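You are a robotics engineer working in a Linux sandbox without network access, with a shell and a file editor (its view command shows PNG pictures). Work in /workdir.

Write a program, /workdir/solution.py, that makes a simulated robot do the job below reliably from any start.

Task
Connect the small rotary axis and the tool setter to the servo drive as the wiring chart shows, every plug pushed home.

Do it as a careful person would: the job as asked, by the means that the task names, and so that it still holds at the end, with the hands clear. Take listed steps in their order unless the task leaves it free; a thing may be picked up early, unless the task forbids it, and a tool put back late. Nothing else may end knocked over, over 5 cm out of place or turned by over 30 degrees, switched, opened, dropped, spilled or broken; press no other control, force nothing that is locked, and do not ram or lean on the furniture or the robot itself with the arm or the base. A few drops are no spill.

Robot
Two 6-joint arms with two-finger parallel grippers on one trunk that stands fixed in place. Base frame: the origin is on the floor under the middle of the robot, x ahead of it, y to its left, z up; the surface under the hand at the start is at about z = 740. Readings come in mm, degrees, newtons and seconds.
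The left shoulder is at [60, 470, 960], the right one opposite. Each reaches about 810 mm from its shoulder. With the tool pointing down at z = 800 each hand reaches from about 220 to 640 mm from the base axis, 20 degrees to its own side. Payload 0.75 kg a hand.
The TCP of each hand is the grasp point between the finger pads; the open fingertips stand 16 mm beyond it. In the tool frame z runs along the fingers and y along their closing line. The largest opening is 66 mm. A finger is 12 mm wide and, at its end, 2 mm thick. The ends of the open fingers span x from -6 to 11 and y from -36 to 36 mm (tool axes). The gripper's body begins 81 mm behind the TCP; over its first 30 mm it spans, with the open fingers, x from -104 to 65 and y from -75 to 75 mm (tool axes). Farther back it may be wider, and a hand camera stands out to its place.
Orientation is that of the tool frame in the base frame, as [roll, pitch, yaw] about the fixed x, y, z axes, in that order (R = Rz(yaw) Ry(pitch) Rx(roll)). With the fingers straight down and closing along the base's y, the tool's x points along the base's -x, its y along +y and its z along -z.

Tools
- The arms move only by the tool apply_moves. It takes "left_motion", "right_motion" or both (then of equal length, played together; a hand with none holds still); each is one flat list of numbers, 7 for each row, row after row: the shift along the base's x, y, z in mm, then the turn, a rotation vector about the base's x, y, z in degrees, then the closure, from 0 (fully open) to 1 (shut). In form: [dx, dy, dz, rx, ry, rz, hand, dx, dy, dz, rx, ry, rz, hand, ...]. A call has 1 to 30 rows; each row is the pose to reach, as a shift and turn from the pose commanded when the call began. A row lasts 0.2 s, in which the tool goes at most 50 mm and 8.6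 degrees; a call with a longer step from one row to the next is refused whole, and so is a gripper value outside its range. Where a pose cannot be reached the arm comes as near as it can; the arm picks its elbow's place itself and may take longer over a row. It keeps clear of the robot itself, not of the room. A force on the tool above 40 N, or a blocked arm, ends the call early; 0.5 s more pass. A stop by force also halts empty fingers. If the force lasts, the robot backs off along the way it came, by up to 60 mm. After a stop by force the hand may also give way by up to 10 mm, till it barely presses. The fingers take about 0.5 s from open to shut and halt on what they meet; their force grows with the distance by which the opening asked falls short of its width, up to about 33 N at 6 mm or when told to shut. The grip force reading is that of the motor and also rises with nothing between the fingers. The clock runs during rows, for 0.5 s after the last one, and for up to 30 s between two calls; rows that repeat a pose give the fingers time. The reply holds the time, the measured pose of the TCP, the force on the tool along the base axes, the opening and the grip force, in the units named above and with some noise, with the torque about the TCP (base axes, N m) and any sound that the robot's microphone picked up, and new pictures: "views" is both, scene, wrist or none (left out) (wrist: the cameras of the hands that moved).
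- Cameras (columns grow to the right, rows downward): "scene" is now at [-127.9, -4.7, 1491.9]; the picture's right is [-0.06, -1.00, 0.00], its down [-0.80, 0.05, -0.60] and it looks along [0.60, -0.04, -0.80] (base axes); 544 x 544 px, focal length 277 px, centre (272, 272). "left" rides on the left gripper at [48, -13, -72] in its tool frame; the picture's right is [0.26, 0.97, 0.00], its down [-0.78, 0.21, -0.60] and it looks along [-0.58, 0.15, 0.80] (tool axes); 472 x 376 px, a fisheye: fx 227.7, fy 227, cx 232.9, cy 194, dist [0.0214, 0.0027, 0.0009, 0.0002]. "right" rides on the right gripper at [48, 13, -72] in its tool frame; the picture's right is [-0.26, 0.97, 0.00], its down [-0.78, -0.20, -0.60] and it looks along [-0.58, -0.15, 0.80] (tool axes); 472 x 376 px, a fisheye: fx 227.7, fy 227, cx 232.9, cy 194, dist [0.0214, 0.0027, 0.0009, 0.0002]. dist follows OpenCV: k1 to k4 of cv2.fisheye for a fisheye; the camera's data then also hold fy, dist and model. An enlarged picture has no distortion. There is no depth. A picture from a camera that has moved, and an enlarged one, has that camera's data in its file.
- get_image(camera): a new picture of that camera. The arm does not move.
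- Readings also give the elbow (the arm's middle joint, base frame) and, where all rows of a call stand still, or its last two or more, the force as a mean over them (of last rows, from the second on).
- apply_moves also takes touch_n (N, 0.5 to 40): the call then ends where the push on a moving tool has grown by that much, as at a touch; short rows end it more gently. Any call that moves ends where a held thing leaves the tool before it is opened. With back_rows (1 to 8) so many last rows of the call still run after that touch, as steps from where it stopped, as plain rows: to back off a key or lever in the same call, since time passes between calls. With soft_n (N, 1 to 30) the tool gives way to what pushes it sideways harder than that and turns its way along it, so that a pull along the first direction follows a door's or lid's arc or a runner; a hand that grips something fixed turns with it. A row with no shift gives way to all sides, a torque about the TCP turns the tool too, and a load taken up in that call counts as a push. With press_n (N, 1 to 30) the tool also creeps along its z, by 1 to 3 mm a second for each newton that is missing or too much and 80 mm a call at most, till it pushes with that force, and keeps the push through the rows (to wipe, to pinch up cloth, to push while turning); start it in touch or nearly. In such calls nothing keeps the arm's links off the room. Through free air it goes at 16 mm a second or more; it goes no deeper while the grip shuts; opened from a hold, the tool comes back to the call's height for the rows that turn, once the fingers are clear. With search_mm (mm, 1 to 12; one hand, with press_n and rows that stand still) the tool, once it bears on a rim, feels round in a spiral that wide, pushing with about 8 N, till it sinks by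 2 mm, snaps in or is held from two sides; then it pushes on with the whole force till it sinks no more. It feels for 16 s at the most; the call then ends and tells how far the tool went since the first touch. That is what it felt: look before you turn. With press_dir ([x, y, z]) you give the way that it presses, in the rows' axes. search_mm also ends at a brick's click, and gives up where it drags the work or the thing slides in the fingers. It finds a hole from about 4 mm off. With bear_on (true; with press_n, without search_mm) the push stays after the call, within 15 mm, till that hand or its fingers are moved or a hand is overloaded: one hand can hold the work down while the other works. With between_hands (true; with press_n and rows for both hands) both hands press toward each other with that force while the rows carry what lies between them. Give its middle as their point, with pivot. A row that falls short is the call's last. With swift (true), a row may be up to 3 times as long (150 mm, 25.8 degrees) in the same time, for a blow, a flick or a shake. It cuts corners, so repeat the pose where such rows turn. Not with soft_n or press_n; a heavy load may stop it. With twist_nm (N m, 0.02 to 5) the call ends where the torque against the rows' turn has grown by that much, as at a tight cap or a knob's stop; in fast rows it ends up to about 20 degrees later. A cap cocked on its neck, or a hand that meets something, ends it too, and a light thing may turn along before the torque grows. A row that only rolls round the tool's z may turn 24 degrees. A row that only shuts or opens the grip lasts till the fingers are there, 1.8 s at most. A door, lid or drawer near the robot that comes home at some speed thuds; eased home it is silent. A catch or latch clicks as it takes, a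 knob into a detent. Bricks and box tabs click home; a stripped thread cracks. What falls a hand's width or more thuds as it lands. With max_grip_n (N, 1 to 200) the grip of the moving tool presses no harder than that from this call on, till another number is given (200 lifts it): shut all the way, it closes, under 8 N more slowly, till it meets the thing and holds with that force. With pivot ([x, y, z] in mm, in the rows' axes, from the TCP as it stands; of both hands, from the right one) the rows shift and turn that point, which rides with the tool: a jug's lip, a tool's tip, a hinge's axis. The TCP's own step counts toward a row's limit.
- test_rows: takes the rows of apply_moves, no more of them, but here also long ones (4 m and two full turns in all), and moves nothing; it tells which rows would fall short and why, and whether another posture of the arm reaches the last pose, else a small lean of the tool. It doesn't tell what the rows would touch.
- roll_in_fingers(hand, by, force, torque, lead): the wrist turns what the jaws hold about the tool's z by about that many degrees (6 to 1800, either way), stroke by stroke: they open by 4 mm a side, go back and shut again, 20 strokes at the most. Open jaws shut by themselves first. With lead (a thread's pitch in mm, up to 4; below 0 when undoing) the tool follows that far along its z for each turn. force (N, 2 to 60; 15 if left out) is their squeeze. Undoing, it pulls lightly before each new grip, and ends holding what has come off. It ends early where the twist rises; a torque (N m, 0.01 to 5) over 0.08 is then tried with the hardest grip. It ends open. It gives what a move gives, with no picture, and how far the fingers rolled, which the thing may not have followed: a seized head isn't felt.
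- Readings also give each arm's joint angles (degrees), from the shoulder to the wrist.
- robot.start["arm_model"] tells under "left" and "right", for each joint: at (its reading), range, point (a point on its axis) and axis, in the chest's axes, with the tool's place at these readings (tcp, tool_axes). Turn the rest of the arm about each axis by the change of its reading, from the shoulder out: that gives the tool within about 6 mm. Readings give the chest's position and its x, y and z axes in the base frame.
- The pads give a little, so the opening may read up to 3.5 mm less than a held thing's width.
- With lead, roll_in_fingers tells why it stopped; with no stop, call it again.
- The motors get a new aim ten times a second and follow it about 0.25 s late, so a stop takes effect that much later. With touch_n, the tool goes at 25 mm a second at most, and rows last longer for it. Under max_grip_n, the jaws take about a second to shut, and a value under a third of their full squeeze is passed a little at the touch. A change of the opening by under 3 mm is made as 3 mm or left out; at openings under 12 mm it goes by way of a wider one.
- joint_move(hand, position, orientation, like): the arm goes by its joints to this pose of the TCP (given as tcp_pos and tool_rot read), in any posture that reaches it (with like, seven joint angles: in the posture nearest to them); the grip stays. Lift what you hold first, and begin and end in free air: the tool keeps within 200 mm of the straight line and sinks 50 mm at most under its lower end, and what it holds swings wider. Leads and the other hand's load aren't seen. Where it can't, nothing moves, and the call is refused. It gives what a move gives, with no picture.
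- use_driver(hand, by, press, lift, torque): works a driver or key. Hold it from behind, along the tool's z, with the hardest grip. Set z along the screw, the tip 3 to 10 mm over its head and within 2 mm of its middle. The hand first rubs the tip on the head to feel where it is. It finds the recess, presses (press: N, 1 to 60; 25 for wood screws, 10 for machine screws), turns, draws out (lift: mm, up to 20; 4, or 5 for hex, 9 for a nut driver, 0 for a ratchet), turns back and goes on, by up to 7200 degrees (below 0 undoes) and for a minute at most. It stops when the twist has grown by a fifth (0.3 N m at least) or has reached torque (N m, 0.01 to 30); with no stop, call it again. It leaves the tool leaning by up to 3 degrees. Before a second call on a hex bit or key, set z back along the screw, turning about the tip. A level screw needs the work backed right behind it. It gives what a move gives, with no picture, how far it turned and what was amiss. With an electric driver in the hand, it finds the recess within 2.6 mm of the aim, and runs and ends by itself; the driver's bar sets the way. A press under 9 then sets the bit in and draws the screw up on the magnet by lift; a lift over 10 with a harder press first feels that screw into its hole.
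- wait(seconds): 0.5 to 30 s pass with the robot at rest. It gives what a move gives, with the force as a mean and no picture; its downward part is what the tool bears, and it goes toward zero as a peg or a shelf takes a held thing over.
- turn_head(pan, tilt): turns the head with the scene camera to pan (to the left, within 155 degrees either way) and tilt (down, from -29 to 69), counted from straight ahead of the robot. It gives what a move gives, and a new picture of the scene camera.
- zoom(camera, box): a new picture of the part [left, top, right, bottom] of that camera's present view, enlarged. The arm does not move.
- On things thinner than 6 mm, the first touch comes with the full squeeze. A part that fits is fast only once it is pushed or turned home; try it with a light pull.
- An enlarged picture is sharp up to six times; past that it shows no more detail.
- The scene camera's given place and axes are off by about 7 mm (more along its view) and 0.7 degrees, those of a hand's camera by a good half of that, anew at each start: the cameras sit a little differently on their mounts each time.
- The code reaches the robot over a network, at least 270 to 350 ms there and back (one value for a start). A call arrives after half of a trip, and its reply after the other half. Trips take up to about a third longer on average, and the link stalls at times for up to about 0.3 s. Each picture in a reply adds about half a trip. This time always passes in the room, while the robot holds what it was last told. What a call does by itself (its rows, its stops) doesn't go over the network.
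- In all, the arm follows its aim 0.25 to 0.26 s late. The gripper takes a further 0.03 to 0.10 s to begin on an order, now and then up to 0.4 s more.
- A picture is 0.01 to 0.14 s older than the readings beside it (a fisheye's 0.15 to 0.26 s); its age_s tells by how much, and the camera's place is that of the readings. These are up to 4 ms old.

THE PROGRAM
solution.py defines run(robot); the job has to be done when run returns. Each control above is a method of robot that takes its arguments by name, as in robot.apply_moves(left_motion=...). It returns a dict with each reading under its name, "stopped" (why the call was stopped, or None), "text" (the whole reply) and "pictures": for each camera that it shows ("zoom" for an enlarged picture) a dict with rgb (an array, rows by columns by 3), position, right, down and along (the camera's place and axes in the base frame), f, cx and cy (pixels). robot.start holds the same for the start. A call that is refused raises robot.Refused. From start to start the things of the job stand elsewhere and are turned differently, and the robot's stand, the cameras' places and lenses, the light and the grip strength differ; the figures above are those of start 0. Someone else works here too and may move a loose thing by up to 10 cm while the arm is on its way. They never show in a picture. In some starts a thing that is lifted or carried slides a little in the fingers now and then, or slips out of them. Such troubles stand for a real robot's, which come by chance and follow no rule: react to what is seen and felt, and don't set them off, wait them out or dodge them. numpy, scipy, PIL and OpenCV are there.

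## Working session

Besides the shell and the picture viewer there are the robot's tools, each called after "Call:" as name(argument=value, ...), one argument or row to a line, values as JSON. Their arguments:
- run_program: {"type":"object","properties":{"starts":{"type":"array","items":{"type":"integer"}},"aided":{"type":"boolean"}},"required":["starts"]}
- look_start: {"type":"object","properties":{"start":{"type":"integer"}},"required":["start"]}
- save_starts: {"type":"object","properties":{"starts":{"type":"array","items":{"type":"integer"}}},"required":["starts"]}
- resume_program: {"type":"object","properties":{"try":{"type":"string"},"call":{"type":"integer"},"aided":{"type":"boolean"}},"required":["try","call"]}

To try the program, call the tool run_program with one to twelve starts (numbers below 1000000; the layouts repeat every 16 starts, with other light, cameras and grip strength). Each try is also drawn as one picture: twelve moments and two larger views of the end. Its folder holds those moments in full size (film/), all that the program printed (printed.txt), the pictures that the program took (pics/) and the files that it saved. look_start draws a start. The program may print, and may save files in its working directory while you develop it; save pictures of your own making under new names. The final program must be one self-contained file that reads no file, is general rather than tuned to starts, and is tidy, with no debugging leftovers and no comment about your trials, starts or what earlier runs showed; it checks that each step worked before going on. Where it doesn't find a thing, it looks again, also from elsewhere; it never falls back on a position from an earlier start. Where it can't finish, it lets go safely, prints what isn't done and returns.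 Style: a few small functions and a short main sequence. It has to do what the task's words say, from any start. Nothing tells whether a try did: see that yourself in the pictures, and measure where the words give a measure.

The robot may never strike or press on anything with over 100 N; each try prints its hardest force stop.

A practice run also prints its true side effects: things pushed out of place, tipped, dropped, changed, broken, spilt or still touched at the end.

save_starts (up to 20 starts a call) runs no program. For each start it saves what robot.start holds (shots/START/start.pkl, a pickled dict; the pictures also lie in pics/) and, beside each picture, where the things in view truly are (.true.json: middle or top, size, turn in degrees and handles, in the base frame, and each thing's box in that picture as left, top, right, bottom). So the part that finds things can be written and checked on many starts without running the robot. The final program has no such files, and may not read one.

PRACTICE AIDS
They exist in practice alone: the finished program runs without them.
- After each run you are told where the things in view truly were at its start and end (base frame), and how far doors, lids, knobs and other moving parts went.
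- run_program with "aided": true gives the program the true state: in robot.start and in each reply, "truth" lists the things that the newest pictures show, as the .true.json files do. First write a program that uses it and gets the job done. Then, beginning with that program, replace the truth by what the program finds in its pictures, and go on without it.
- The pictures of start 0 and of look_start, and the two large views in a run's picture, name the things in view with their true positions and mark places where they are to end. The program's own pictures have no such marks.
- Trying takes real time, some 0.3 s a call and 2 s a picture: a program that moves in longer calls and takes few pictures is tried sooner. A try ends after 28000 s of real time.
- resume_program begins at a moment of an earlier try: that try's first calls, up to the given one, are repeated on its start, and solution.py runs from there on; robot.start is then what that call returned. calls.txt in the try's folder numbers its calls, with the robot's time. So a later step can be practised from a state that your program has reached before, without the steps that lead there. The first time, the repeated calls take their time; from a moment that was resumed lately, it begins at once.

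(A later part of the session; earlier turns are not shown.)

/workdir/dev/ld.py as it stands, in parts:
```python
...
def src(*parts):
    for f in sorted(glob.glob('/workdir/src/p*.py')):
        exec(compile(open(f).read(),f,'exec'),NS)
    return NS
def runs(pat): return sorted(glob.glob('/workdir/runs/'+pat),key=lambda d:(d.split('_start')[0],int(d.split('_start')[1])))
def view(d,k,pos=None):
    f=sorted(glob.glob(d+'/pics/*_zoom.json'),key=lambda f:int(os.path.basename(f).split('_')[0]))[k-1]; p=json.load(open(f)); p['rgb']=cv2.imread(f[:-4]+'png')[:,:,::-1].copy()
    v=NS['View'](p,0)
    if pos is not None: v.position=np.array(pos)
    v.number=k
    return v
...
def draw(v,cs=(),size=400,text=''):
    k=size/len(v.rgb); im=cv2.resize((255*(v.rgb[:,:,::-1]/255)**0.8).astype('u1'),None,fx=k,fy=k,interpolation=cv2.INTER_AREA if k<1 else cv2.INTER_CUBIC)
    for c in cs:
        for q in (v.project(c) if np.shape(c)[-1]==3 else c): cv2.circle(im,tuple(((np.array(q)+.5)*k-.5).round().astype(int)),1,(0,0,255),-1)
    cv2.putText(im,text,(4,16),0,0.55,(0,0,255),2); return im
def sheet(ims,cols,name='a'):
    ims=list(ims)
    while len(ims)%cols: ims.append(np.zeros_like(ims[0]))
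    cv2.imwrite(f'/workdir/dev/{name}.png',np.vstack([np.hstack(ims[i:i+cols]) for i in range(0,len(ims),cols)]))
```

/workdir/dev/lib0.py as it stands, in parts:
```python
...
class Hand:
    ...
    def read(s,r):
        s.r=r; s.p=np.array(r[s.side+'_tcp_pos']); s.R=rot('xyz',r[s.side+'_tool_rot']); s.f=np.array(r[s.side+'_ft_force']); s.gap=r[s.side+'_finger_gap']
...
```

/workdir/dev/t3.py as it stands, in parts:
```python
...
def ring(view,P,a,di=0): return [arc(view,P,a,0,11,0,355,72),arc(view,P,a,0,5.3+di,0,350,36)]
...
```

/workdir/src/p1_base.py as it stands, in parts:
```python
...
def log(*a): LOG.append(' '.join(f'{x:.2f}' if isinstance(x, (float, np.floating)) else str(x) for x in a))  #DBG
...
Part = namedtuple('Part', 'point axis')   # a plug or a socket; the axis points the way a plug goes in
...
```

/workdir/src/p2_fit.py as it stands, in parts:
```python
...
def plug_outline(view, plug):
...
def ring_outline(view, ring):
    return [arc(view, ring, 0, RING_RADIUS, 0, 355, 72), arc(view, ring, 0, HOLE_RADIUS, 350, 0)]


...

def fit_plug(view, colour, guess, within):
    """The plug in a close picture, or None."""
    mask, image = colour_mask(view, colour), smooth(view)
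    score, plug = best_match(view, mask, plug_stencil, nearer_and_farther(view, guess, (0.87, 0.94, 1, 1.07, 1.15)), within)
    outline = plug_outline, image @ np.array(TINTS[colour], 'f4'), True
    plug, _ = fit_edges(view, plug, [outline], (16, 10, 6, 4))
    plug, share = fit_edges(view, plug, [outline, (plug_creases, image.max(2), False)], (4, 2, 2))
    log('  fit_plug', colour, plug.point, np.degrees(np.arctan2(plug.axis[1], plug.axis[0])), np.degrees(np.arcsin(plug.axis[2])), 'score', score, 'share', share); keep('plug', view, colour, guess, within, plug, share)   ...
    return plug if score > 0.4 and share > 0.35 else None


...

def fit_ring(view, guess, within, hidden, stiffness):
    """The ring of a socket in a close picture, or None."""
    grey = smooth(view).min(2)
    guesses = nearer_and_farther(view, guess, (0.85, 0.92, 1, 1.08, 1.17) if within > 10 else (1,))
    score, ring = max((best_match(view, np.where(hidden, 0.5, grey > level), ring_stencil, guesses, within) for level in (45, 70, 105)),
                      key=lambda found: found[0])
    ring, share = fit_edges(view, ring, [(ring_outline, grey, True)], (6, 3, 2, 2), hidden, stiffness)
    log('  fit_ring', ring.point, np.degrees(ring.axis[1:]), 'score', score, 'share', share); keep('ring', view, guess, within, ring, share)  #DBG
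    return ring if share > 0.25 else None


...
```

View /workdir/runs/012_start19/film.png

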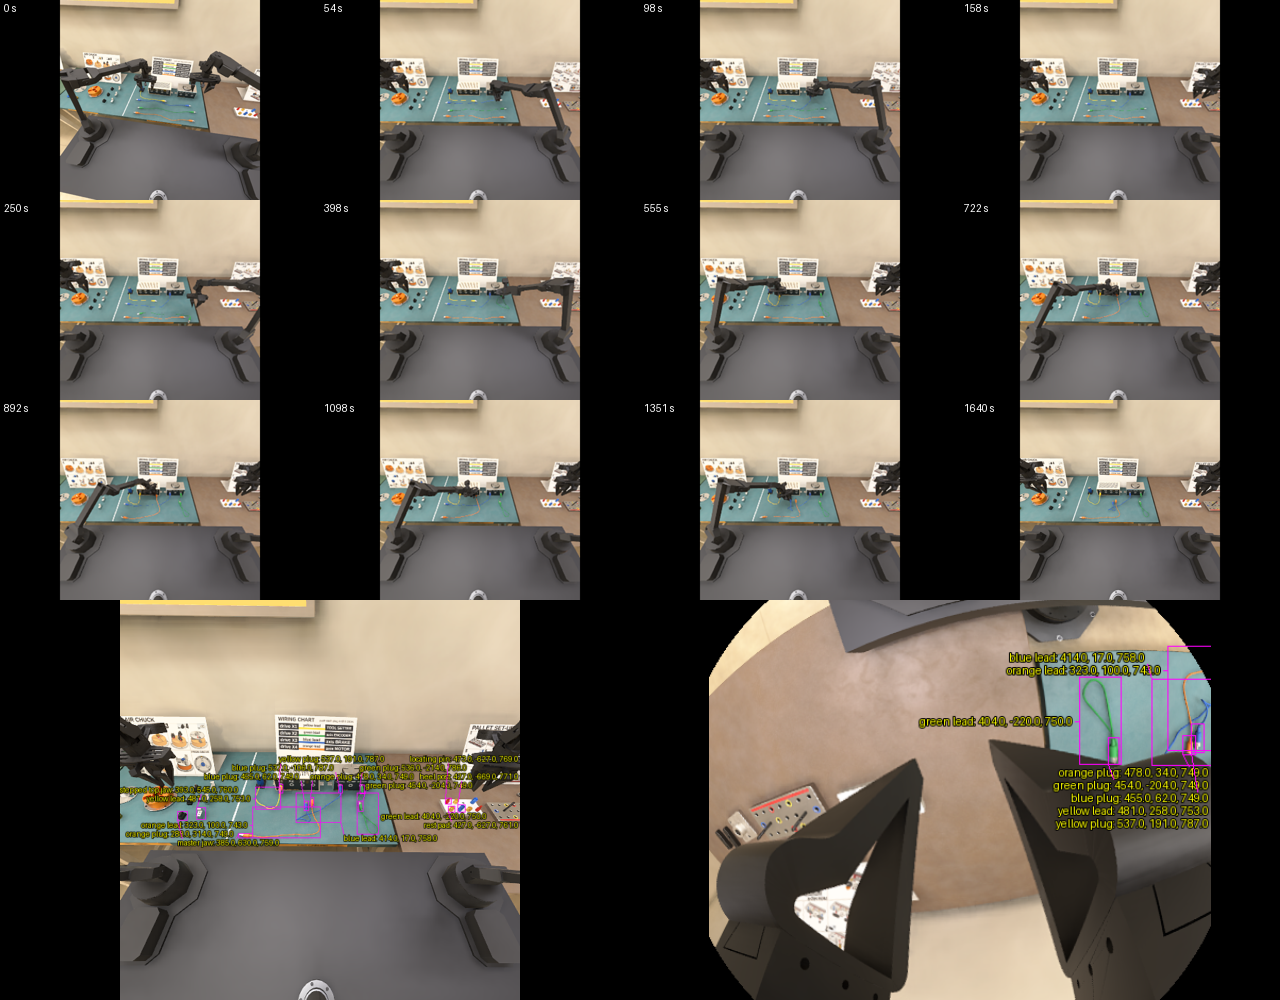

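```bash
cd /workdir; cat > dev/fits.py <<'E'
import sys; sys.path.insert(0,'/workdir/dev')
from ld import *; globals().update(src())
d=runs(sys.argv[1])[0]; want=[int(a) for a in sys.argv[3:]]; size=int(sys.argv[2])
K=pickle.load(open(d+'/out.pkl','rb')); ims=[]
for n in want:
    cs=[]; txt=str(n); v=None
    for name,k,pos,*a in K:
        if k!=n: continue
        v=view(d,k,pos)
        if name=='plug': cs+=plug_outline(v,Part(*a[3])); txt+=f' p{a[4]:.2f}'
        if name=='ring': cs+=ring_outline(v,Part(*a[2])); txt+=f' r{a[3]:.2f}'
    ims.append(draw(v or view(d,n),cs,size,txt))
sheet(ims,min(len(ims),1900//size))
E
python3 - <<'E'
import re
s=open('/workdir/src/p2_fit.py').read()
s=s.replace("log('  fit_plug', colour,","log('  fit_plug', f'#{view.number}', colour,").replace("log('  fit_ring', ring.point","log('  fit_ring', f'#{view.number}', ring.point")
open('/workdir/src/p2_fit.py','w').write(s)
import pickle
K=pickle.load(open('/workdir/runs/012_start19/out.pkl','rb')); it=iter([k for k in K if k[0] in('plug','ring')])
L=[l.replace('fit_plug','fit_plug #%d'%next(it)[1]) if 'fit_plug' in l else l.replace('fit_ring','fit_ring #%d'%next(it)[1]) if 'fit_ring' in l else l for l in open('/workdir/runs/012_start19/log.txt')]
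open('/workdir/runs/012_start19/log.txt','w').writelines(L)
E
awk '/^PLUG blue right/{f=1} f{print} /^PUSH blue right clicked False/{exit}' runs/012_start19/log.txt | cut -c1-140
```

```text
PLUG blue right [ 568.6 -102.5  786. ] along -9 tilt 20 roll 0 then 15
    r t: 43.0 by [ 137.6  290.6 -213.5] [-16.4 -13.7 -87.9] p [ 419.5 -181.4  870. ] F [-2.5 -2.8 -0.6] gap 29.10 
    r t: 44.4 by [ 23.8   6.5 -62.6] [ 2.1 -0.7 -0.6] p [ 442.1 -173.2  808.2] F [-3.6 -2.5 -0.2] gap 29.10 
  fit_plug #14 blue [ 462.5 -176.7  749.6] -91.66 0.38 score 0.95 share 0.83
    r t: 46.1 by [ 12.7   5.4 -19.6] [-0.1 -0.2 -1.6] p [ 456.2 -166.7  788.7] F [-3.4 -2.9  1. ] gap 29.10 
  fit_plug #15 blue [ 462.4 -175.5  750. ] -91.67 -0.16 score 0.94 share 0.87
    r t: 47.8 by [ 6.5 -0.  -9.6] [-0.3  0.2 -0. ] p [ 461.3 -167.9  777.9] F [-3.4 -3.7  1.1] gap 29.10 
    r t: 48.8 by [ 1.4  1.2 -6.8] [ 0.  -0.   0.4] p [ 463.3 -166.8  770.7] F [-3.  -2.7  1.7] gap 29.10 
    r t: 50.5 by [ -0.6   0.1 -14.6] [0.2 0.1 0.2] p [ 463.9 -165.5  760.4] F [-4.2 -3.6  6.3] gap 29.20 
  fit_plug #16 blue [ 463.6 -174.9  751.1] -91.74 0.09 score 0.94 share 0.88
  miss [-0.5  0.   0.4]
    r t: 52.4 by [0. 0. 0.] [0. 0. 0.] p [ 463.  -164.9  759.9] F [-5.2 -3.4  7.3] gap 15.30 
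    r t: 53.8 by [-15.   0.  85.] [0. 0. 0.] p [ 449.1 -164.9  824.6] F [ 3.3  3.8 -1.2] gap 15.30 
  fit_plug #17 blue [ 446.8 -174.6  816.8] -92.64 2.15 score 0.91 share 0.77
  held [ 2.   6.4 19.2] -9.86 [-1.2 19.1]
    r t: 58.1 by [13.1 63.6  9.9] [ 14.  -11.1  90.3] p [ 459.4 -102.2  833.3] F [ 3.7  3.9 -2.4] gap 15.30 
    r t: 59.5 by [ 32.8   0.5 -26.8] [ 0.5 -3.7 -0.2] p [ 491.5 -102.4  822.4] F [-2.7 -2.4  0.1] gap 15.30 
  fit_plug #18 blue [ 502.9 -100.9  813.1] -1.51 0.29 score 0.84 share 0.71
  fit_ring #18 [ 521.6 -113.2  811.4] [9.9 1.2] score 0.34 share 0.13
  tip-ring [-43.8   1.   27.2] angle [-0.7  0.3]
    r t: 62.4 by [ 11.8  -1.  -27. ] [0.  0.3 0.7] p [ 503.2 -103.3  795.3] F [-2.4 -3.2  1.8] gap 15.30 
  fit_plug #19 blue [ 514.7 -101.2  786.2] -1.09 0.12 score 0.86 share 0.70
  fit_ring #19 [568.8 -99.3 784.4] [-1.9 -2.6] score 0.86 share 0.87
  tip-ring [-32.1  -2.9   0.3] angle [0.9 2.7]
    r t: 64.5 by [9.4 3.7 1.2] [ 0.1  2.7 -0.9] p [513.3 -98.5 795.9] F [-4.  -2.5  1. ] gap 15.30 
  fit_plug #20 blue [524.  -96.5 787. ] -1.44 -2.05 score 0.86 share 0.69
  fit_ring #20 [567.5 -98.3 785.4] [-1.7 -2.1] score 0.82 share 0.90
  tip-ring [-21.5   0.9   0. ] angle [0.3 0.1]
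    r t: 66.4 by [ 6.5 -0.5  0. ] [-0.   0.1 -0.3] p [519.9 -98.7 796.3] F [-3.7 -1.8  0.8] gap 15.30 
  fit_plug #21 blue [530.6 -97.  787.1] -1.65 -2.35 score 0.86 share 0.69
  fit_ring #21 [567.6 -98.  785.6] [-1.7 -2.1] score 0.71 share 0.73
  tip-ring [-15.    0.2   0. ] angle [ 0.1 -0.2]
    r t: 68.3 by [ 6. -0. -0.] [0. 0. 0.] p [526.1 -99.  795.8] F [-4.2 -3.4  0.5] gap 15.30 
  fit_plug #22 blue [536.9 -97.1 786.8] -1.91 -2.44 score 0.86 share 0.69
  fit_ring #22 [568.1 -97.7 785.6] [-1.7 -2.1] score 0.59 share 0.60
  tip-ring [-9.2 -0.3 -0.1] angle [-0.2 -0.3]
    r t: 70.4 by [5.2 0.3 0.1] [0. 0. 0.] p [530.8 -98.9 795.8] F [-4.5 -2.8  0.5] gap 15.30 
  fit_plug #23 blue [541.9 -96.9 787. ] -1.80 -2.53 score 0.87 share 0.68
  fit_ring #23 [568.3 -97.6 785.7] [-1.8 -2.1] score 0.48 share 0.52
  tip-ring [-4.5 -0.1  0.1] angle [-0.  -0.4]
    r t: 72.2 by [ 3.5  0.1 -0.1] [0. 0. 0.] p [534.1 -99.  796.1] F [-4.2 -1.9  0.3] gap 15.30 
  final miss [ 0.2  0.2 -0.4]
    r t: 73.3 by [ 3.   0.2 -0.4] [0. 0. 0.] p [536.  -98.2 796. ] F [-8.8 -5.5  3.7] gap 15.10 
    r t: 74.5 by [ 3.  -0.7 -0.3] [ 0.1 -0.2  0. ] p [538.9 -98.1 796.5] F [-5.9 -2.7  2.1] gap 15.10 
    r t: 75.5 by [ 3.  -0.8 -0.8] [-0.  -0.2 -0.1] p [539.8 -98.3 796.3] F [-10.4  -5.    5.1] gap 15.10 
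    r t: 76.6 by [ 3.  -0.6 -0.6] [-0.2 -0.2 -0.3] p [540.7 -97.7 795.2] F [-15.3  -6.6   6.9] gap 15.10 
    r t: 77.6 by [ 3.  -1.2  0.5] [-0.  -0.2  0. ] p [541.2 -97.6 794.2] F [-17.7  -8.5   6.9] gap 15.10 
    r t: 78.6 by [ 3.  -1.3  1.5] [ 0.  -0.4  0. ] p [541.4 -97.5 793.8] F [-19.4  -7.8   7.1] gap 15.10 
    r t: 79.7 by [ 3.  -1.4  1.9] [ 0.1 -0.4 -0.1] p [541.3 -97.1 793.4] F [-20.5  -7.3   6.8] gap 15.30 
    r t: 80.7 by [ 3.  -1.8  2.3] [ 0.2 -0.3 -0.3] p [541.5 -96.9 792.9] F [-25.3  -8.2   6.6] gap 15.30 
    r t: 81.7 by [ 3.  -2.   2.8] [ 0.2 -0.3 -0.3] p [541.9 -96.9 792.8] F [-22.2  -7.7   5. ] gap 15.30 
    r t: 82.8 by [ 3.  -2.   2.9] [ 0.1 -0.4 -0.3] p [542.  -96.9 792.7] F [-24.8  -6.    5.3] gap 15.30 
    r t: 83.8 by [ 3. -2.  3.] [ 0.1 -0.4 -0.3] p [542.1 -96.8 792.5] F [-26.9  -5.3   3.2] gap 15.10 
    r t: 84.8 by [ 3.  -2.1  3.2] [ 0.1 -0.4 -0. ] p [542.1 -96.8 792.5] F [-29.2  -5.5   2.6] gap 15.10 
    r t: 85.9 by [ 3.  -2.1  3.2] [ 0.2 -0.4 -0.1] p [542.2 -96.7 792.5] F [-29.   -5.5   1.8] gap 15.10 
    r t: 86.9 by [ 3.  -2.3  3.2] [ 0.1 -0.4 -0.1] p [542.4 -96.7 792.5] F [-28.9  -2.9  -0.2] gap 15.30 
    r t: 87.9 by [ 3.  -2.3  3.2] [ 0.1 -0.4 -0.3] p [542.8 -96.6 792.4] F [-27.8  -1.1  -1.1] gap 15.30 
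    r t: 88.9 by [ 3.  -2.4  3.3] [ 0.1 -0.3 -0.4] p [543.2 -96.8 792.6] F [-29.6  -0.5  -1.3] gap 15.30 
PUSH blue right clicked False travel 9.07 F [-29.6  -0.5  -1.3]
```

```bash
cd /workdir; cat > dev/seg.py <<'E'
import sys,re
# python3 dev/seg.py log n [k]: lines round the n-th PUSH
L=open(sys.argv[1]).read().split('\n'); idx=[i for i,l in enumerate(L) if l.startswith('PUSH')]
for n in sys.argv[2:]:
    i=idx[int(n)]; j=max(k for k in range(i) if 'final miss' in L[k])
    for l in L[j-8:i+2]:
        print(re.sub(r' +',' ',l).replace(' gap 15.30','').replace(' gap 15.10','')[:130])
    print()
E
python3 dev/seg.py runs/012_start19/log.txt 2 5 7
```

```text
 tip-ring [-1.6 1.8 12. ] angle [-0.1 0.9]
 r t: 197.4 by [ 0.6 -1.8 -12. ] [0. 0. 0.] p [ 534.9 -202.8 802.5] F [-7.6 -1.8 6.6] 
 r t: 198.5 by [-0. -3. -6.5] [0. 0. 0.] p [ 535.9 -204.5 793.8] F [-0.2 1.2 0.4] 
 r t: 199.5 by [-0. -1.3 2.2] [0. 0. 0.] p [ 536.1 -205.3 793.1] F [-0.4 2. 0.7] 
 r t: 200.5 by [-0. -0.5 2.9] [0. 0. 0.] p [ 535.9 -206.4 792.5] F [ 0.5 1.5 -0.3] 
 r t: 201.6 by [0. 0.6 3.5] [0. 0. 0.] p [ 534.9 -209. 791.9] F [ 0.4 0.9 -1.8] 
 r t: 202.6 by [0. 3.2 4.1] [0. 0. 0.] p [ 533.1 -210.2 791.3] F [-0.8 -0.3 -0.5] 
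 r t: 203.6 by [0.1 4.4 4.7] [0. 0. 0.] p [ 532.7 -206. 794.4] F [-1.3 -1.1 -0.8] 
 final miss [1.7 0.2 1.6]
 r t: 204.7 by [3. 0.2 1.6] [0. 0. 0.] p [ 535.2 -204. 798.2] F [-3.7 -1.5 -1.8] 
 r t: 205.7 by [ 3. -1.8 -2.2] [-0.1 0.1 -0. ] p [ 535.3 -203.8 798.4] F [-8.4 -2.8 -1. ] 
 r t: 206.7 by [ 3. -2. -2.4] [-0.2 0. -0.1] p [ 535.4 -203.6 798.4] F [-16.1 -5.8 3.3] 
 r t: 207.8 by [ 3. -2.2 -2.4] [-0.4 -0.1 -0. ] p [ 536.2 -203.6 795.2] F [-16.1 -3. 2.6] 
 r t: 208.8 by [ 3. -2.2 0.8] [-0.1 -0.5 -0. ] p [ 536.9 -203.8 794.2] F [-17.7 -2.5 1.5] 
 r t: 209.9 by [ 3. -2. 1.8] [ 0.3 -0.4 -0.3] p [ 537.5 -203.9 792.9] F [-21.1 -4.4 0.3] 
 r t: 210.9 by [ 3. -2. 3.1] [ 0.3 -0.4 -0.4] p [ 537.7 -203.6 792.5] F [-21.7 -0.4 -1.8] 
 r t: 212.0 by [ 3. -2.3 3.5] [ 0.1 -0.4 -0.2] p [ 537.7 -203.5 792.3] F [-23.2 -1.5 -3.7] 
 r t: 213.0 by [ 3. -2.4 3.7] [ 0.1 -0.4 -0.1] p [ 537.8 -203.6 792.2] F [-25.5 0.3 -4.1] 
 r t: 214.1 by [ 3. -2.3 3.8] [ 0.2 -0.4 -0.1] p [ 537.9 -203.8 792.1] F [-23.8 2.4 -5.2] 
 r t: 215.1 by [ 3. -2.1 3.9] [ 0.3 -0.5 -0.4] p [ 538. -203.9 792. ] F [-24. 3.8 -6. ] 
 r t: 216.1 by [ 3. -2. 4.] [ 0.2 -0.5 -0.4] p [ 538.2 -203.9 792. ] F [-28.3 3. -7.8] 
 r t: 217.2 by [ 3. -2. 4.] [ 0.1 -0.5 -0.4] p [ 556.1 -222.7 797.3] F [-10.8 1.8 -4.4] gap 15.50 
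 r t: 218.2 by [ 3.2 16.6 -1.3] [0.1 1. 1.4] p [ 558.1 -218. 804.3] F [-27.3 -11.8 -3.6] 
 r t: 219.4 by [ 3.2 11.9 -8.3] [0.5 0.2 1.3] p [ 559. -211.4 803.2] F [-14.8 -5.7 6.1] stopped in row 1 (right hand): the force o
PUSH green right clicked False travel 26.37 F [-14.8 -5.7 6.1]
 r t: 222.2 by [-44.6 5.9 -7.2] [0. 0. 0.] p [ 514.3 -213. 788.3] F [ 3.7 1.1 -1. ] stops so far: 1, the hardest at 44 N

 tip-ring [-4.8 -0.6 -0.3] angle [-0. -0.2]
 l t: 526.8 by [3.8 0.6 0.3] [0. 0. 0.] p [541.5 200.2 792.9] F [-4.8 2.1 1.7] gap 15.50 stops so far: 2, the hardest at 44 N
 l t: 527.8 by [ 0. 0.9 -0.3] [0. 0. 0.] p [541.9 200.2 792.9] F [-5.2 0.9 1.5] gap 15.50 stops so far: 2, the hardest at 44 N
 l t: 528.8 by [ 0. 0.9 -0.3] [0. 0. 0.] p [542. 200.4 792.8] F [-3.4 -0.1 1. ] gap 15.50 stops so far: 2, the hardest at 44 N
 l t: 529.9 by [ 0. 0.7 -0.2] [0. 0. 0.] p [542.1 200.4 792.8] F [-4.3 0.4 1.9] gap 15.50 stops so far: 2, the hardest at 44 N
 l t: 530.9 by [ 0. 0.7 -0.2] [0. 0. 0.] p [542.2 200.4 792.7] F [-4.3 -0.5 2.9] gap 15.50 stops so far: 2, the hardest at 44 N
 l t: 532.0 by [ 0. 0.7 -0.1] [0. 0. 0.] p [542.2 200.5 792.7] F [-1.9 -2. 4.9] gap 15.50 stops so far: 2, the hardest at 44 N
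 l t: 533.0 by [ 0. 0.6 -0.1] [0. 0. 0.] p [542.3 200.5 792.6] F [-3.4 -1.8 4.4] gap 15.50 stops so far: 2, the hardest at 44 N
 final miss [-0.2 0.6 0. ]
 l t: 534.0 by [3. 0.6 0. ] [0. 0. 0.] p [542.3 200.6 792.5] F [-7.1 1.1 4.9] gap 15.50 stops so far: 2, the hardest at 44 N
 l t: 535.0 by [3. 0.5 0.1] [-0. -0.1 0.1] p [544. 200.7 792.7] F [-9.3 1.9 2.9] gap 15.50 stops so far: 2, the hardest at 44 N
 l t: 536.0 by [ 3. 0.4 -0.1] [-0. -0.2 0.3] p [545.4 200.8 792.7] F [-8.6 0. 3.9] gap 15.50 stops so far: 2, the hardest at 44 N
 l t: 537.1 by [ 3. 0.2 -0.1] [ 0.2 -0.1 0.1] p [546.8 200.6 791.9] F [-15.5 2.7 6.3] gap 15.50 stops so far: 2, the hardest at 44
 l t: 538.1 by [3. 0.4 0.7] [ 0.1 -0.2 -0.1] p [547.6 200.4 791. ] F [-19.8 3.1 7.5] stops so far: 2, the hardest at 44 N
 l t: 539.1 by [3. 0.6 1.6] [-0.5 -0.6 -0.3] p [547.7 200.5 790.8] F [-20. 4.6 6.5] stops so far: 2, the hardest at 44 N
 l t: 540.2 by [3. 0.5 1.8] [-0.5 -0.7 0. ] p [548.2 200.4 790.1] F [-23.1 4.1 7. ] gap 15.50 stops so far: 2, the hardest at 44 N
 l t: 541.2 by [3. 0.6 2.5] [-0.2 -0.7 -0.2] p [548.9 200.3 789.9] F [-25. 6. 7.] gap 15.50 stops so far: 2, the hardest at 44 N
 l t: 542.2 by [3. 0.7 2.7] [-0. -0.5 -0.1] p [549.3 200.3 789.6] F [-28.6 6.7 7.3] gap 15.50 stops so far: 2, the hardest at 44 N
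 l t: 543.2 by [3. 0.7 3. ] [ 0.1 -0.4 -0.1] p [549.5 200.5 789.2] F [-34.6 9.3 5.8] gap 15.50 stops so far: 2, the hardest at 44 
PUSH yellow left clicked False travel 7.20 F [-34.6 9.3 5.8]
 l t: 544.3 by [-22.9 -5.1 -15.8] [0.8 3.5 0.2] p [549.4 200.4 789.1] F [-7.4 -0.6 13.3] gap 15.50 stops so far: 2, the hardest at

 fit_plug #160 orange [534.9 35.1 784.4] -1.05 -0.90 score 0.92 share 0.81
 fit_ring #160 [567.4 36.2 782.2] [-0.8 -0.6] score 0.49 share 0.54
 tip-ring [-10.5 -1.5 1.7] angle [-0.2 -0.3]
 l t: 672.5 by [ 6.5 1.5 -1.7] [0. 0. 0.] p [534. 41.4 790.5] F [-4.6 3.2 0.5] gap 15.60 stops so far: 2, the hardest at 44 N
 fit_plug #161 orange [541.5 36.6 781.9] -1.07 -0.91 score 0.93 share 0.80
 fit_ring #161 [568. 36.2 781.8] [-0.8 -0.6] score 0.34 share 0.42
 tip-ring [-4.5 -0. -0.3] angle [-0.3 -0.3]
 l t: 674.2 by [3.5 0. 0.3] [0. 0. 0.] p [535.6 41.1 791. ] F [-7.7 6.1 2.1] gap 15.60 stops so far: 2, the hardest at 44 N
 final miss [ 1.9 0.3 -0.2]
 l t: 675.2 by [ 3. 0.3 -0.2] [0. 0. 0.] p [535.8 40.8 790.9] F [-12. 8.3 4.8] gap 15.50 stops so far: 2, the hardest at 44 N
 l t: 676.3 by [ 3. 0.6 -0.1] [-0. -0.3 0.1] p [535.9 40.2 790.4] F [-15.1 9.5 7. ] gap 15.50 stops so far: 2, the hardest at 44 N
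 l t: 677.3 by [3. 1.2 0.4] [-0.2 -0.1 0. ] p [536.1 39.4 789. ] F [-16. 9.3 5.5] gap 15.60 stops so far: 2, the hardest at 44 N
 l t: 678.3 by [3. 2. 1.8] [-0.3 -0.1 0.2] p [536.1 38.8 788. ] F [-17.1 8.6 4.6] gap 15.50 stops so far: 2, the hardest at 44 N
 l t: 679.4 by [3. 2.6 2.8] [-0.2 -0.3 0.5] p [536.3 38.7 787.9] F [-16.9 4.7 4.8] gap 15.50 stops so far: 2, the hardest at 44 N
 l t: 680.4 by [3. 2.7 2.9] [-0.2 -0.3 0.3] p [536.4 38.8 787.9] F [-18. 6.4 3.3] gap 15.50 stops so far: 2, the hardest at 44 N
 l t: 681.4 by [3. 2.6 2.9] [ 0. -0.4 0.4] p [539. 39.5 788.7] F [-8.4 -6.1 -4.1] gap 15.50 stops so far: 2, the hardest at 44 N
 l t: 682.5 by [3. 1.9 2.1] [-0.2 0.4 0.6] p [539.1 39.5 788.8] F [-11.3 -2.5 -5. ] gap 15.50 stops so far: 2, the hardest at 44 N
 l t: 683.5 by [3. 1.9 2. ] [-0. 0.1 0.3] p [539.2 39.6 789.1] F [-11.1 -3.6 -5.8] gap 15.50 stops so far: 2, the hardest at 44 N
 l t: 684.7 by [3. 1.8 1.7] [ 0.1 -0.4 0.1] p [539.7 40. 789.5] F [-13. -5.7 -4.8] gap 15.50 stops so far: 2, the hardest at 44 N
 l t: 685.7 by [3. 1.4 1.3] [-0.4 -0.2 0.2] p [540.7 40.4 790.1] F [-13.2 -4.7 -6. ] gap 15.50 stops so far: 2, the hardest at 44 
 l t: 687.0 by [3. 1. 0.7] [-0.1 -0.2 0.1] p [541.2 40.5 790. ] F [-17.1 -5.3 -5.1] gap 15.50 stops so far: 2, the hardest at 44 N
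 l t: 688.0 by [3. 0.8 0.8] [-0. -0.3 0.2] p [541.2 40.6 790.1] F [-20. -2. -3.] gap 15.50 stops so far: 2, the hardest at 44 N
 l t: 689.0 by [3. 0.7 0.7] [-0.1 -0.2 0.1] p [541.6 40.4 790.1] F [-26.9 4.2 -1.2] gap 15.50 stops so far: 2, the hardest at 44 N
 l t: 690.1 by [3. 0.9 0.7] [-0. -0.3 0.1] p [542.6 40.3 790. ] F [-29.1 2.6 -0.5] gap 15.50 stops so far: 2, the hardest at 44 N
 l t: 691.1 by [3. 1. 0.8] [-0.2 -0.3 0.1] p [542.9 40. 789.9] F [-33.9 10.5 2.9] gap 15.50 stops so far: 2, the hardest at 44 N
PUSH orange left clicked False travel 7.32 F [-33.9 10.5 2.9]
 l t: 692.5 by [-41.1 -24.7 -23.1] [ 1.8 3. -3.1] p [543. 39.2 789.7] F [-11.4 7.9 13.9] gap 15.50 stops so far: 2, the hardest at
```

```bash
cd /workdir; wc -l src/*; cat src/p1_base.py src/p2_fit.py
```

```text
  172 src/p1_base.py
  191 src/p2_fit.py
  165 src/p3_survey.py
  100 src/p4_plan.py
  231 src/p5_act.py
  859 total
"""Wires the rotary axis and the tool setter to the servo drive as the wiring chart shows.

Lengths are in mm, angles in degrees and forces in N.
"""
from collections import namedtuple
from dataclasses import dataclass
from itertools import product

import cv2
import numpy as np
from scipy.optimize import least_squares, linear_sum_assignment
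from scipy.spatial.transform import Rotation
import pickle, traceback  #DBG
np.set_printoptions(precision=1, suppress=True, linewidth=200)  #DBG
LOG, KEPT, ZOOMS = [], [], [0]  #DBG
def log(*a): LOG.append(' '.join(f'{x:.2f}' if isinstance(x, (float, np.floating)) else str(x) for x in a))  #DBG
def keep(name, view, *a): KEPT.append((name, view.number, view.position, *[tuple(x) if isinstance(x, tuple) else x for x in a]))  #DBG

TABLE_Z = 740
# A plug is measured along its axis from where the coloured body meets the metal collar.
BODY_RADIUS, BODY_END, BOOT_START, BOOT_END, COLLAR_END, PIN_END = 8.3, -23.2, -25.1, -36.8, 10.7, 22
RING_RADIUS, HOLE_RADIUS, SOCKET_PITCH, SOCKET_Z, BOX_TOP = 11.1, 4.8, 54, TABLE_Z + 46, TABLE_Z + 92
TINTS = {'yellow': (.5, .5, -1), 'green': (-.3, 1, -.7), 'blue': (0, -1, 1), 'orange': (1, -.6, -.4)}
AHEAD, LEFT, UP = np.eye(3)
FULL_OPENING, WRIST_TO_TCP, ARM_LINK = 66, 200, 303
PAD = np.array([3.3, 0, 8.5])   # where the fingers hold a plug, in tool axes
CLOSE_UP, WIDE = [133, 65, 333, 265], [103, 0, 363, 260]   # parts of a hand camera's picture

Part = namedtuple('Part', 'point axis')   # a plug or a socket; the axis points the way a plug goes in


class Setback(Exception):
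    """A step did not work."""


# ---------------------------------------------------------------- geometry

def unit(v):
    return v / np.linalg.norm(v, axis=-1, keepdims=True)


def length(v):
    return np.linalg.norm(v, axis=-1)


def across(v, axis):
    return v - (v @ axis) * axis


def level_axis(yaw):
    return np.array([np.cos(np.radians(yaw)), np.sin(np.radians(yaw)), 0])


def turn_between(a, b):
    """The smallest rotation that takes direction a to direction b."""
    normal = np.cross(a, b)
    return Rotation.from_rotvec(unit(normal + 1e-12) * np.arctan2(length(normal), a @ b)).as_matrix()


def turn_vector(matrix):
    return Rotation.from_matrix(matrix).as_rotvec(degrees=True)


def attitude(axis, tilt, roll=0):
    """Tool axes for fingers that point down, close across the axis, lean along it by tilt and round it by roll."""
    side = unit(np.cross(UP, axis))
    lean = Rotation.from_euler('XY', [roll, 180 - tilt], degrees=True).as_matrix()
    return np.column_stack([axis, side, np.cross(axis, side)]) @ lean


# ---------------------------------------------------------------- cameras and hands

class View:
    """A picture with its camera, whose given place is corrected by a shift."""

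    def __init__(self, picture, shift=0):
        self.rgb, self.focal = picture['rgb'], picture['f']
        self.position = np.array(picture['position']) + shift
        self.centre = np.array([picture['cx'], picture['cy']])
        self.axes = Rotation.from_matrix([picture['right'], picture['down'], picture['along']]).as_matrix()
        self.number = ZOOMS[0]  #DBG

    def project(self, points):
        local = (points - self.position) @ self.axes.T
        return self.centre + self.focal * local[..., :2] / local[..., 2:]

    def scale(self, point):
        """Pixels to the mm at this point."""
        return self.focal / ((point - self.position) @ self.axes[2])

    def at_scale(self, pixel, scale):
        return self.position + np.append(pixel - self.centre, self.focal) @ self.axes / scale

    def at_height(self, pixel, z):
        ray = self.at_scale(pixel, 1) - self.position
        return self.position + ray * (z - self.position[2]) / ray[2]


class Head:
    def __init__(self, robot):
        self.robot, self.whole = robot, None

    def turn(self, pan):
        self.whole = View(self.robot.turn_head(pan=pan, tilt=50)['pictures']['scene'])

    def look(self, point, radius):
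        """An enlarged picture of what lies round this point."""
        half = radius * self.whole.scale(point)
        middle = np.clip(self.whole.project(point), half, len(self.whole.rgb) - half)
        reply = self.robot.zoom(camera='scene', box=[round(v) for v in (*middle - half, *middle + half)])
        ZOOMS[0] += 1  #DBG
        return View(reply['pictures']['zoom'])


class Hand:
    """An arm with its gripper and camera. Its offset brings its readings into line with the scene camera."""

    def __init__(self, robot, name):
        self.robot, self.name, self.side = robot, name, 1 if name == 'left' else -1
        self.shoulder = np.add(robot.start['chest position'], robot.start['arm_model'][name]['point'][1])
        self.opening, self.offset, self.camera_shift = FULL_OPENING, np.zeros(3), np.zeros(3)
        self.reading = robot.start

    position = property(lambda self: self.reading[self.name + '_tcp_pos'] + self.offset)
    axes = property(lambda self: Rotation.from_euler('xyz', self.reading[self.name + '_tool_rot'], degrees=True).as_matrix())
    force = property(lambda self: np.array(self.reading[self.name + '_ft_force']))
    gap = property(lambda self: self.reading[self.name + '_finger_gap'])

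    def move(self, shift, turn=(0, 0, 0), step=30, **options):
        """Shifts the commanded pose along a line and turns it by a rotation vector."""
        count = int(min(max(length(shift) / step, length(turn) / 7), 29)) + 1
        rows = np.linspace(0, [*shift, *turn, 0], count + 1)[1:]
        rows[:, 6] = 1 - self.opening / FULL_OPENING
        self.reading = self.robot.apply_moves(**{self.name + '_motion': rows.ravel().tolist()}, **options)
        text = self.reading['text'].split('\n'); log('   ', self.name[0], text[0], 'by', np.array(shift, float), np.array(turn, float), 'p', self.position, 'F', self.force, 'gap', self.gap, self.reading['stopped'] or '', *[l for l in text if not l.startswith(('t:', 'left', 'right', 'chest', 'head'))])  #DBG

    def go(self, position, axes, **options):
        """Moves by as much as the measured pose is off this one."""
        self.move(position - self.position, turn_vector(axes @ self.axes.T), **options)

    def open_to(self, opening):
        self.opening = opening
        self.move((0, 0, 0))

    def park(self):
        """Goes up and aside, out of the scene camera's way."""
        place = self.shoulder + [220, 0, 100]
        if length(place - self.position) > 60:
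            self.go(place, attitude(AHEAD, 0), step=40)

    def look(self, box):
        reply = self.robot.zoom(camera=self.name, box=box)
        ZOOMS[0] += 1  #DBG
        return View(reply['pictures']['zoom'], self.offset + self.axes @ self.camera_shift)

    def relative(self, part):
        return Part((part.point - self.position) @ self.axes, part.axis @ self.axes)

    def absolute(self, part):
        return Part(self.position + self.axes @ part.point, self.axes @ part.axis)


@dataclass
class Socket:
    point: np.ndarray
    axis: np.ndarray
    hand: Hand
    colour: str
    filled: bool = False   # a plug may stand in it
    home: bool = False


# ---------------------------------------------------------------- fitting plugs and socket rings to a picture

def sample(image, pixels):
    pixels = pixels.astype('f4')
    return cv2.remap(image, pixels[..., 0], pixels[..., 1], cv2.INTER_LINEAR, borderMode=cv2.BORDER_REPLICATE)


def smooth(view):
    return cv2.GaussianBlur(view.rgb.astype('f4'), (0, 0), 0.8)


def colour_mask(view, colour):
    image = smooth(view)
    light = np.log(-np.log(1 - (image + 8) / 298))   # undoes the camera's squeezing of highlights
    red, blue, glare = light[..., 0] - light[..., 1], light[..., 2] - light[..., 1], image[..., 0] > 245
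    return {'yellow': (red > -0.15) & (red < 0.45) & (blue < -0.58), 'green': (red < -0.26) & (blue < -0.26),
            'blue': (red < -0.1) & (blue > 0.28), 'orange': (red > 0.48 - 0.2 * glare) & (blue < -0.4)}[colour].astype('u1')


def paint(image, pixels, value):
    cv2.fillConvexPoly(image, cv2.convexHull(np.round(pixels).astype('i4')), value)


def arc(view, part, along, radius, start=0, end=350, count=36):
    """Points round the part's axis; the angle counts from the side that faces the camera."""
    facing = unit(across(view.position - part.point, part.axis))
    angles = np.radians(np.linspace(start, end, count))[:, None]
    return part.point + along * part.axis + radius * (np.cos(angles) * facing + np.sin(angles) * np.cross(part.axis, facing))


def tube(view, part, *ends):
    return np.vstack([arc(view, part, along, radius) for along, radius in ends])


def flank(view, part, rear, front, side, count):
    """One edge of the silhouette of a cone, whose ends are given as (along, radius)."""
    eye = view.position - part.point
    radius_at_eye = rear[1] + (front[1] - rear[1]) * (eye @ part.axis - rear[0]) / (front[0] - rear[0])
    angle = side * np.degrees(np.arccos(np.clip(radius_at_eye / length(across(eye, part.axis)), -1, 1)))
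    return np.linspace(*(arc(view, part, *end, angle, angle, 1)[0] for end in (rear, front)), count)


def plug_outline(view, plug):
    curves = [arc(view, plug, 0, BODY_RADIUS, -65, 65, 30)]
    for side in (1, -1):
        curves += [curve[::-side] for curve in (
            flank(view, plug, (BODY_END + 1, BODY_RADIUS), (-1, BODY_RADIUS), side, 24),
            flank(view, plug, (BOOT_END + 0.5, 3.4), (BOOT_END + 6, 4.1), side, 10),
            arc(view, plug, BODY_END, BODY_RADIUS, side * 115, side * 85, 10))]
    return curves


def plug_creases(view, plug):
    return [arc(view, plug, BODY_END, BODY_RADIUS, -60, 60, 24), arc(view, plug, BOOT_START, 6.35, -70, 70, 16),
            arc(view, plug, BOOT_END, 3.3, -80, 80, 12)]


def ring_outline(view, ring):
    return [arc(view, ring, 0, RING_RADIUS, 0, 355, 72), arc(view, ring, 0, HOLE_RADIUS, 350, 0)]


def plug_stencil(view, plug):
    """Where the lead's colour should (+) and should not (-) be, as convex patches painted in turn."""
    return [(tube(view, plug, (BODY_END - 2, BODY_RADIUS + 3), (6, BODY_RADIUS + 3)), -0.7),
            (tube(view, plug, (BODY_END, BODY_RADIUS), (0, BODY_RADIUS)), 1),
            (tube(view, plug, (BOOT_START, 4.9), (BOOT_END, 3.3)), 2)]


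def ring_stencil(view, ring):
    return [(arc(view, ring, 0, radius), value) for radius, value in ((RING_RADIUS + 3, -1), (RING_RADIUS, 1), (HOLE_RADIUS, -3))]


def match(view, mask, stencil, part, within):
    """The best score (1 at most) of the stencil, slid across the line of sight, and the part there."""
    middle, scale = view.project(part.point), view.scale(part.point)
    half, reach = int(45 * 1.5), int(within * 1.5)
    template = np.zeros((2 * half + 1,) * 2, 'f4')
    for patch, value in stencil(view, part):
        paint(template, (view.project(patch) - middle) * 1.5 / scale + half, value)
    grid = np.mgrid[-half - reach:half + reach + 1, -half - reach:half + reach + 1].T * scale / 1.5 + middle
    scores = cv2.matchTemplate(sample(mask.astype('f4') * 2 - 1, grid), template, cv2.TM_CCORR) / abs(template).sum()
    _, score, _, (column, row) = cv2.minMaxLoc(scores)
    return score, Part(view.at_scale(grid[half + row, half + column], scale), part.axis)


def best_match(view, mask, stencil, parts, within):
    return max((match(view, mask, stencil, part, within) for part in parts), key=lambda found: found[0])


def nearer_and_farther(view, part, factors):
    return [Part(view.position + factor * (part.point - view.position), part.axis) for factor in factors]


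def nudged(part, change):
    side = unit(np.cross(UP, part.axis))
    return Part(part.point + change[:3], unit(part.axis + np.radians(change[3:]) @ [side, np.cross(part.axis, side)]))


def nearest_edges(image, curve, reach, signed):
    """For each pixel of a curve: the normal, the nearest strong edge along it, and that edge's weight."""
    tangents = unit(np.gradient(curve, axis=0))
    normals, steps = tangents[:, ::-1] * [1, -1], np.arange(-reach - 1, reach + 1.1, 0.5)
    lines = curve[:, None] + normals[:, None] * steps[:, None]
    profiles = np.mean([sample(image, lines + k * tangents[:, None]) for k in (-2, 0, 2)], axis=0)
    slopes, steps = profiles[:, :-2] - profiles[:, 2:], steps[1:-1]
    slopes = slopes if signed else abs(slopes)
    best = np.clip((slopes * np.exp(-0.5 * (steps / reach) ** 2)).argmax(1), 1, len(steps) - 2)
    before, peak, after = (slopes[np.arange(len(curve)), best + k] for k in (-1, 0, 1))
    offsets = steps[best] + 0.25 * np.clip((after - before) / np.maximum(2 * peak - before - after, 1e-6), -2, 2)
    inside = ((curve > 2) & (curve < len(image) - 3)).all(1)
    return normals, curve + normals * offsets[:, None], np.clip(peak / 3, 0, 1) * inside


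def fit_edges(view, part, layers, reaches, hidden=None, stiffness=0.05):
    """Moves the part till its curves lie on the picture's edges; also gives the share of them that then do."""
    def curves(change):
        return [(view.project(curve), image, signed) for model, image, signed in layers for curve in model(view, nudged(part, change))]

    def misses(change):
        return ((np.vstack([curve for curve, _, _ in curves(change)]) - edges) * normals).sum(1)

    change, prior = np.zeros(5), np.array([0.05, 0.05, 0.05, stiffness, stiffness])
    for reach in reaches:
        found = [nearest_edges(image, curve, reach, signed) for curve, image, signed in curves(change)]
        normals, edges, weights = map(np.concatenate, zip(*found))
        if hidden is not None:
            weights = weights * (sample(hidden, edges[None])[0] == 0)
        change = least_squares(lambda c: np.append(weights * misses(c), prior * c), change, loss='cauchy', f_scale=reach / 4, max_nfev=8).x
    return nudged(part, change), np.mean((abs(misses(change)) < 0.7) & (weights > 0.5))


def fit_plug(view, colour, guess, within):
    """The plug in a close picture, or None."""
    mask, image = colour_mask(view, colour), smooth(view)
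    score, plug = best_match(view, mask, plug_stencil, nearer_and_farther(view, guess, (0.87, 0.94, 1, 1.07, 1.15)), within)
    outline = plug_outline, image @ np.array(TINTS[colour], 'f4'), True
    plug, _ = fit_edges(view, plug, [outline], (16, 10, 6, 4))
    plug, share = fit_edges(view, plug, [outline, (plug_creases, image.max(2), False)], (4, 2, 2))
    log('  fit_plug', f'#{view.number}', colour, plug.point, np.degrees(np.arctan2(plug.axis[1], plug.axis[0])), np.degrees(np.arcsin(plug.axis[2])), 'score', score, 'share', share); keep('plug', view, colour, guess, within, plug, share)  #DBG
    return plug if score > 0.4 and share > 0.35 else None


def plug_cover(view, plug):
    cover = np.zeros(view.rgb.shape[:2], 'u1')
    paint(cover, view.project(tube(view, plug, (BODY_END, BODY_RADIUS + 0.7), (COLLAR_END, BODY_RADIUS + 0.7))), 1)
    paint(cover, view.project(tube(view, plug, (0, 5.2), (PIN_END, 5.2))), 1)
    return cover


def fit_ring(view, guess, within, hidden, stiffness):
    """The ring of a socket in a close picture, or None."""
    grey = smooth(view).min(2)
    guesses = nearer_and_farther(view, guess, (0.85, 0.92, 1, 1.08, 1.17) if within > 10 else (1,))
    score, ring = max((best_match(view, np.where(hidden, 0.5, grey > level), ring_stencil, guesses, within) for level in (45, 70, 105)),
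                      key=lambda found: found[0])
    ring, share = fit_edges(view, ring, [(ring_outline, grey, True)], (6, 3, 2, 2), hidden, stiffness)
    log('  fit_ring', f'#{view.number}', ring.point, np.degrees(ring.axis[1:]), 'score', score, 'share', share); keep('ring', view, guess, within, ring, share)  #DBG
    return ring if share > 0.25 else None


def find_rings(view):
    """The middle (in pixels) and the scale of every bright ring that shows whole."""
    grey, rings = smooth(view).min(2), []
    for level in (50, 70, 100, 130):
        outlines, tree = cv2.findContours((grey > level).astype('u1'), cv2.RETR_CCOMP, cv2.CHAIN_APPROX_NONE)
        for hole, parent in zip(outlines, tree[0][:, 3] if outlines else []):
            if parent >= 0 and len(hole) > 11:
                middle, sizes, _ = cv2.fitEllipse(outlines[parent])
                area = np.pi / 4 * np.prod(sizes)
                if abs(cv2.contourArea(outlines[parent]) / area - 1) < 0.04 and 0.12 < cv2.contourArea(hole) / area < 0.35 \
                        and all(length(middle - other) > 5 for other, _ in rings):
                    rings.append((np.array(middle), max(sizes) / (2 * RING_RADIUS)))
    return rings


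def find_fingertips(view, hand):
    """How far the hand's camera truly is from its given place (tool axes), from the corners of the open fingers."""
    grey, pixels = smooth(view).max(2), np.indices(view.rgb.shape[:2]).T
    tips, corners = hand.position + [[8, side * hand.gap / 2, 16] for side in (-1, 1)] @ hand.axes.T, []
    for tip, side in zip(tips, (-1, 1)):
        near = length(pixels - view.project(tip)) < 18 * view.scale(tip)
        dark = near & (grey < np.percentile(grey[near], [3, 75]).mean())
        _, labels = cv2.connectedComponents(cv2.morphologyEx(dark.astype('u1'), cv2.MORPH_OPEN, np.ones((3, 3), 'u1')))
        finger = pixels[labels == np.bincount(labels[labels > 0], minlength=1).argmax()]
        outward = view.project(tip) - view.project(tip + hand.axes @ [-4, 2 * side, -3])
        corners.append(finger[(finger @ outward).argmax()])
    fit = least_squares(lambda shift: (view.project(tips - hand.axes @ shift) - corners).ravel(), np.zeros(3))
    log('  fingertips', hand.name, fit.x, abs(fit.fun).max()); keep('cal', view, hand.position, hand.axes, hand.gap, corners)  #DBG
    return fit.x if abs(fit.fun).max() < 6 and length(fit.x) < 25 else None
```

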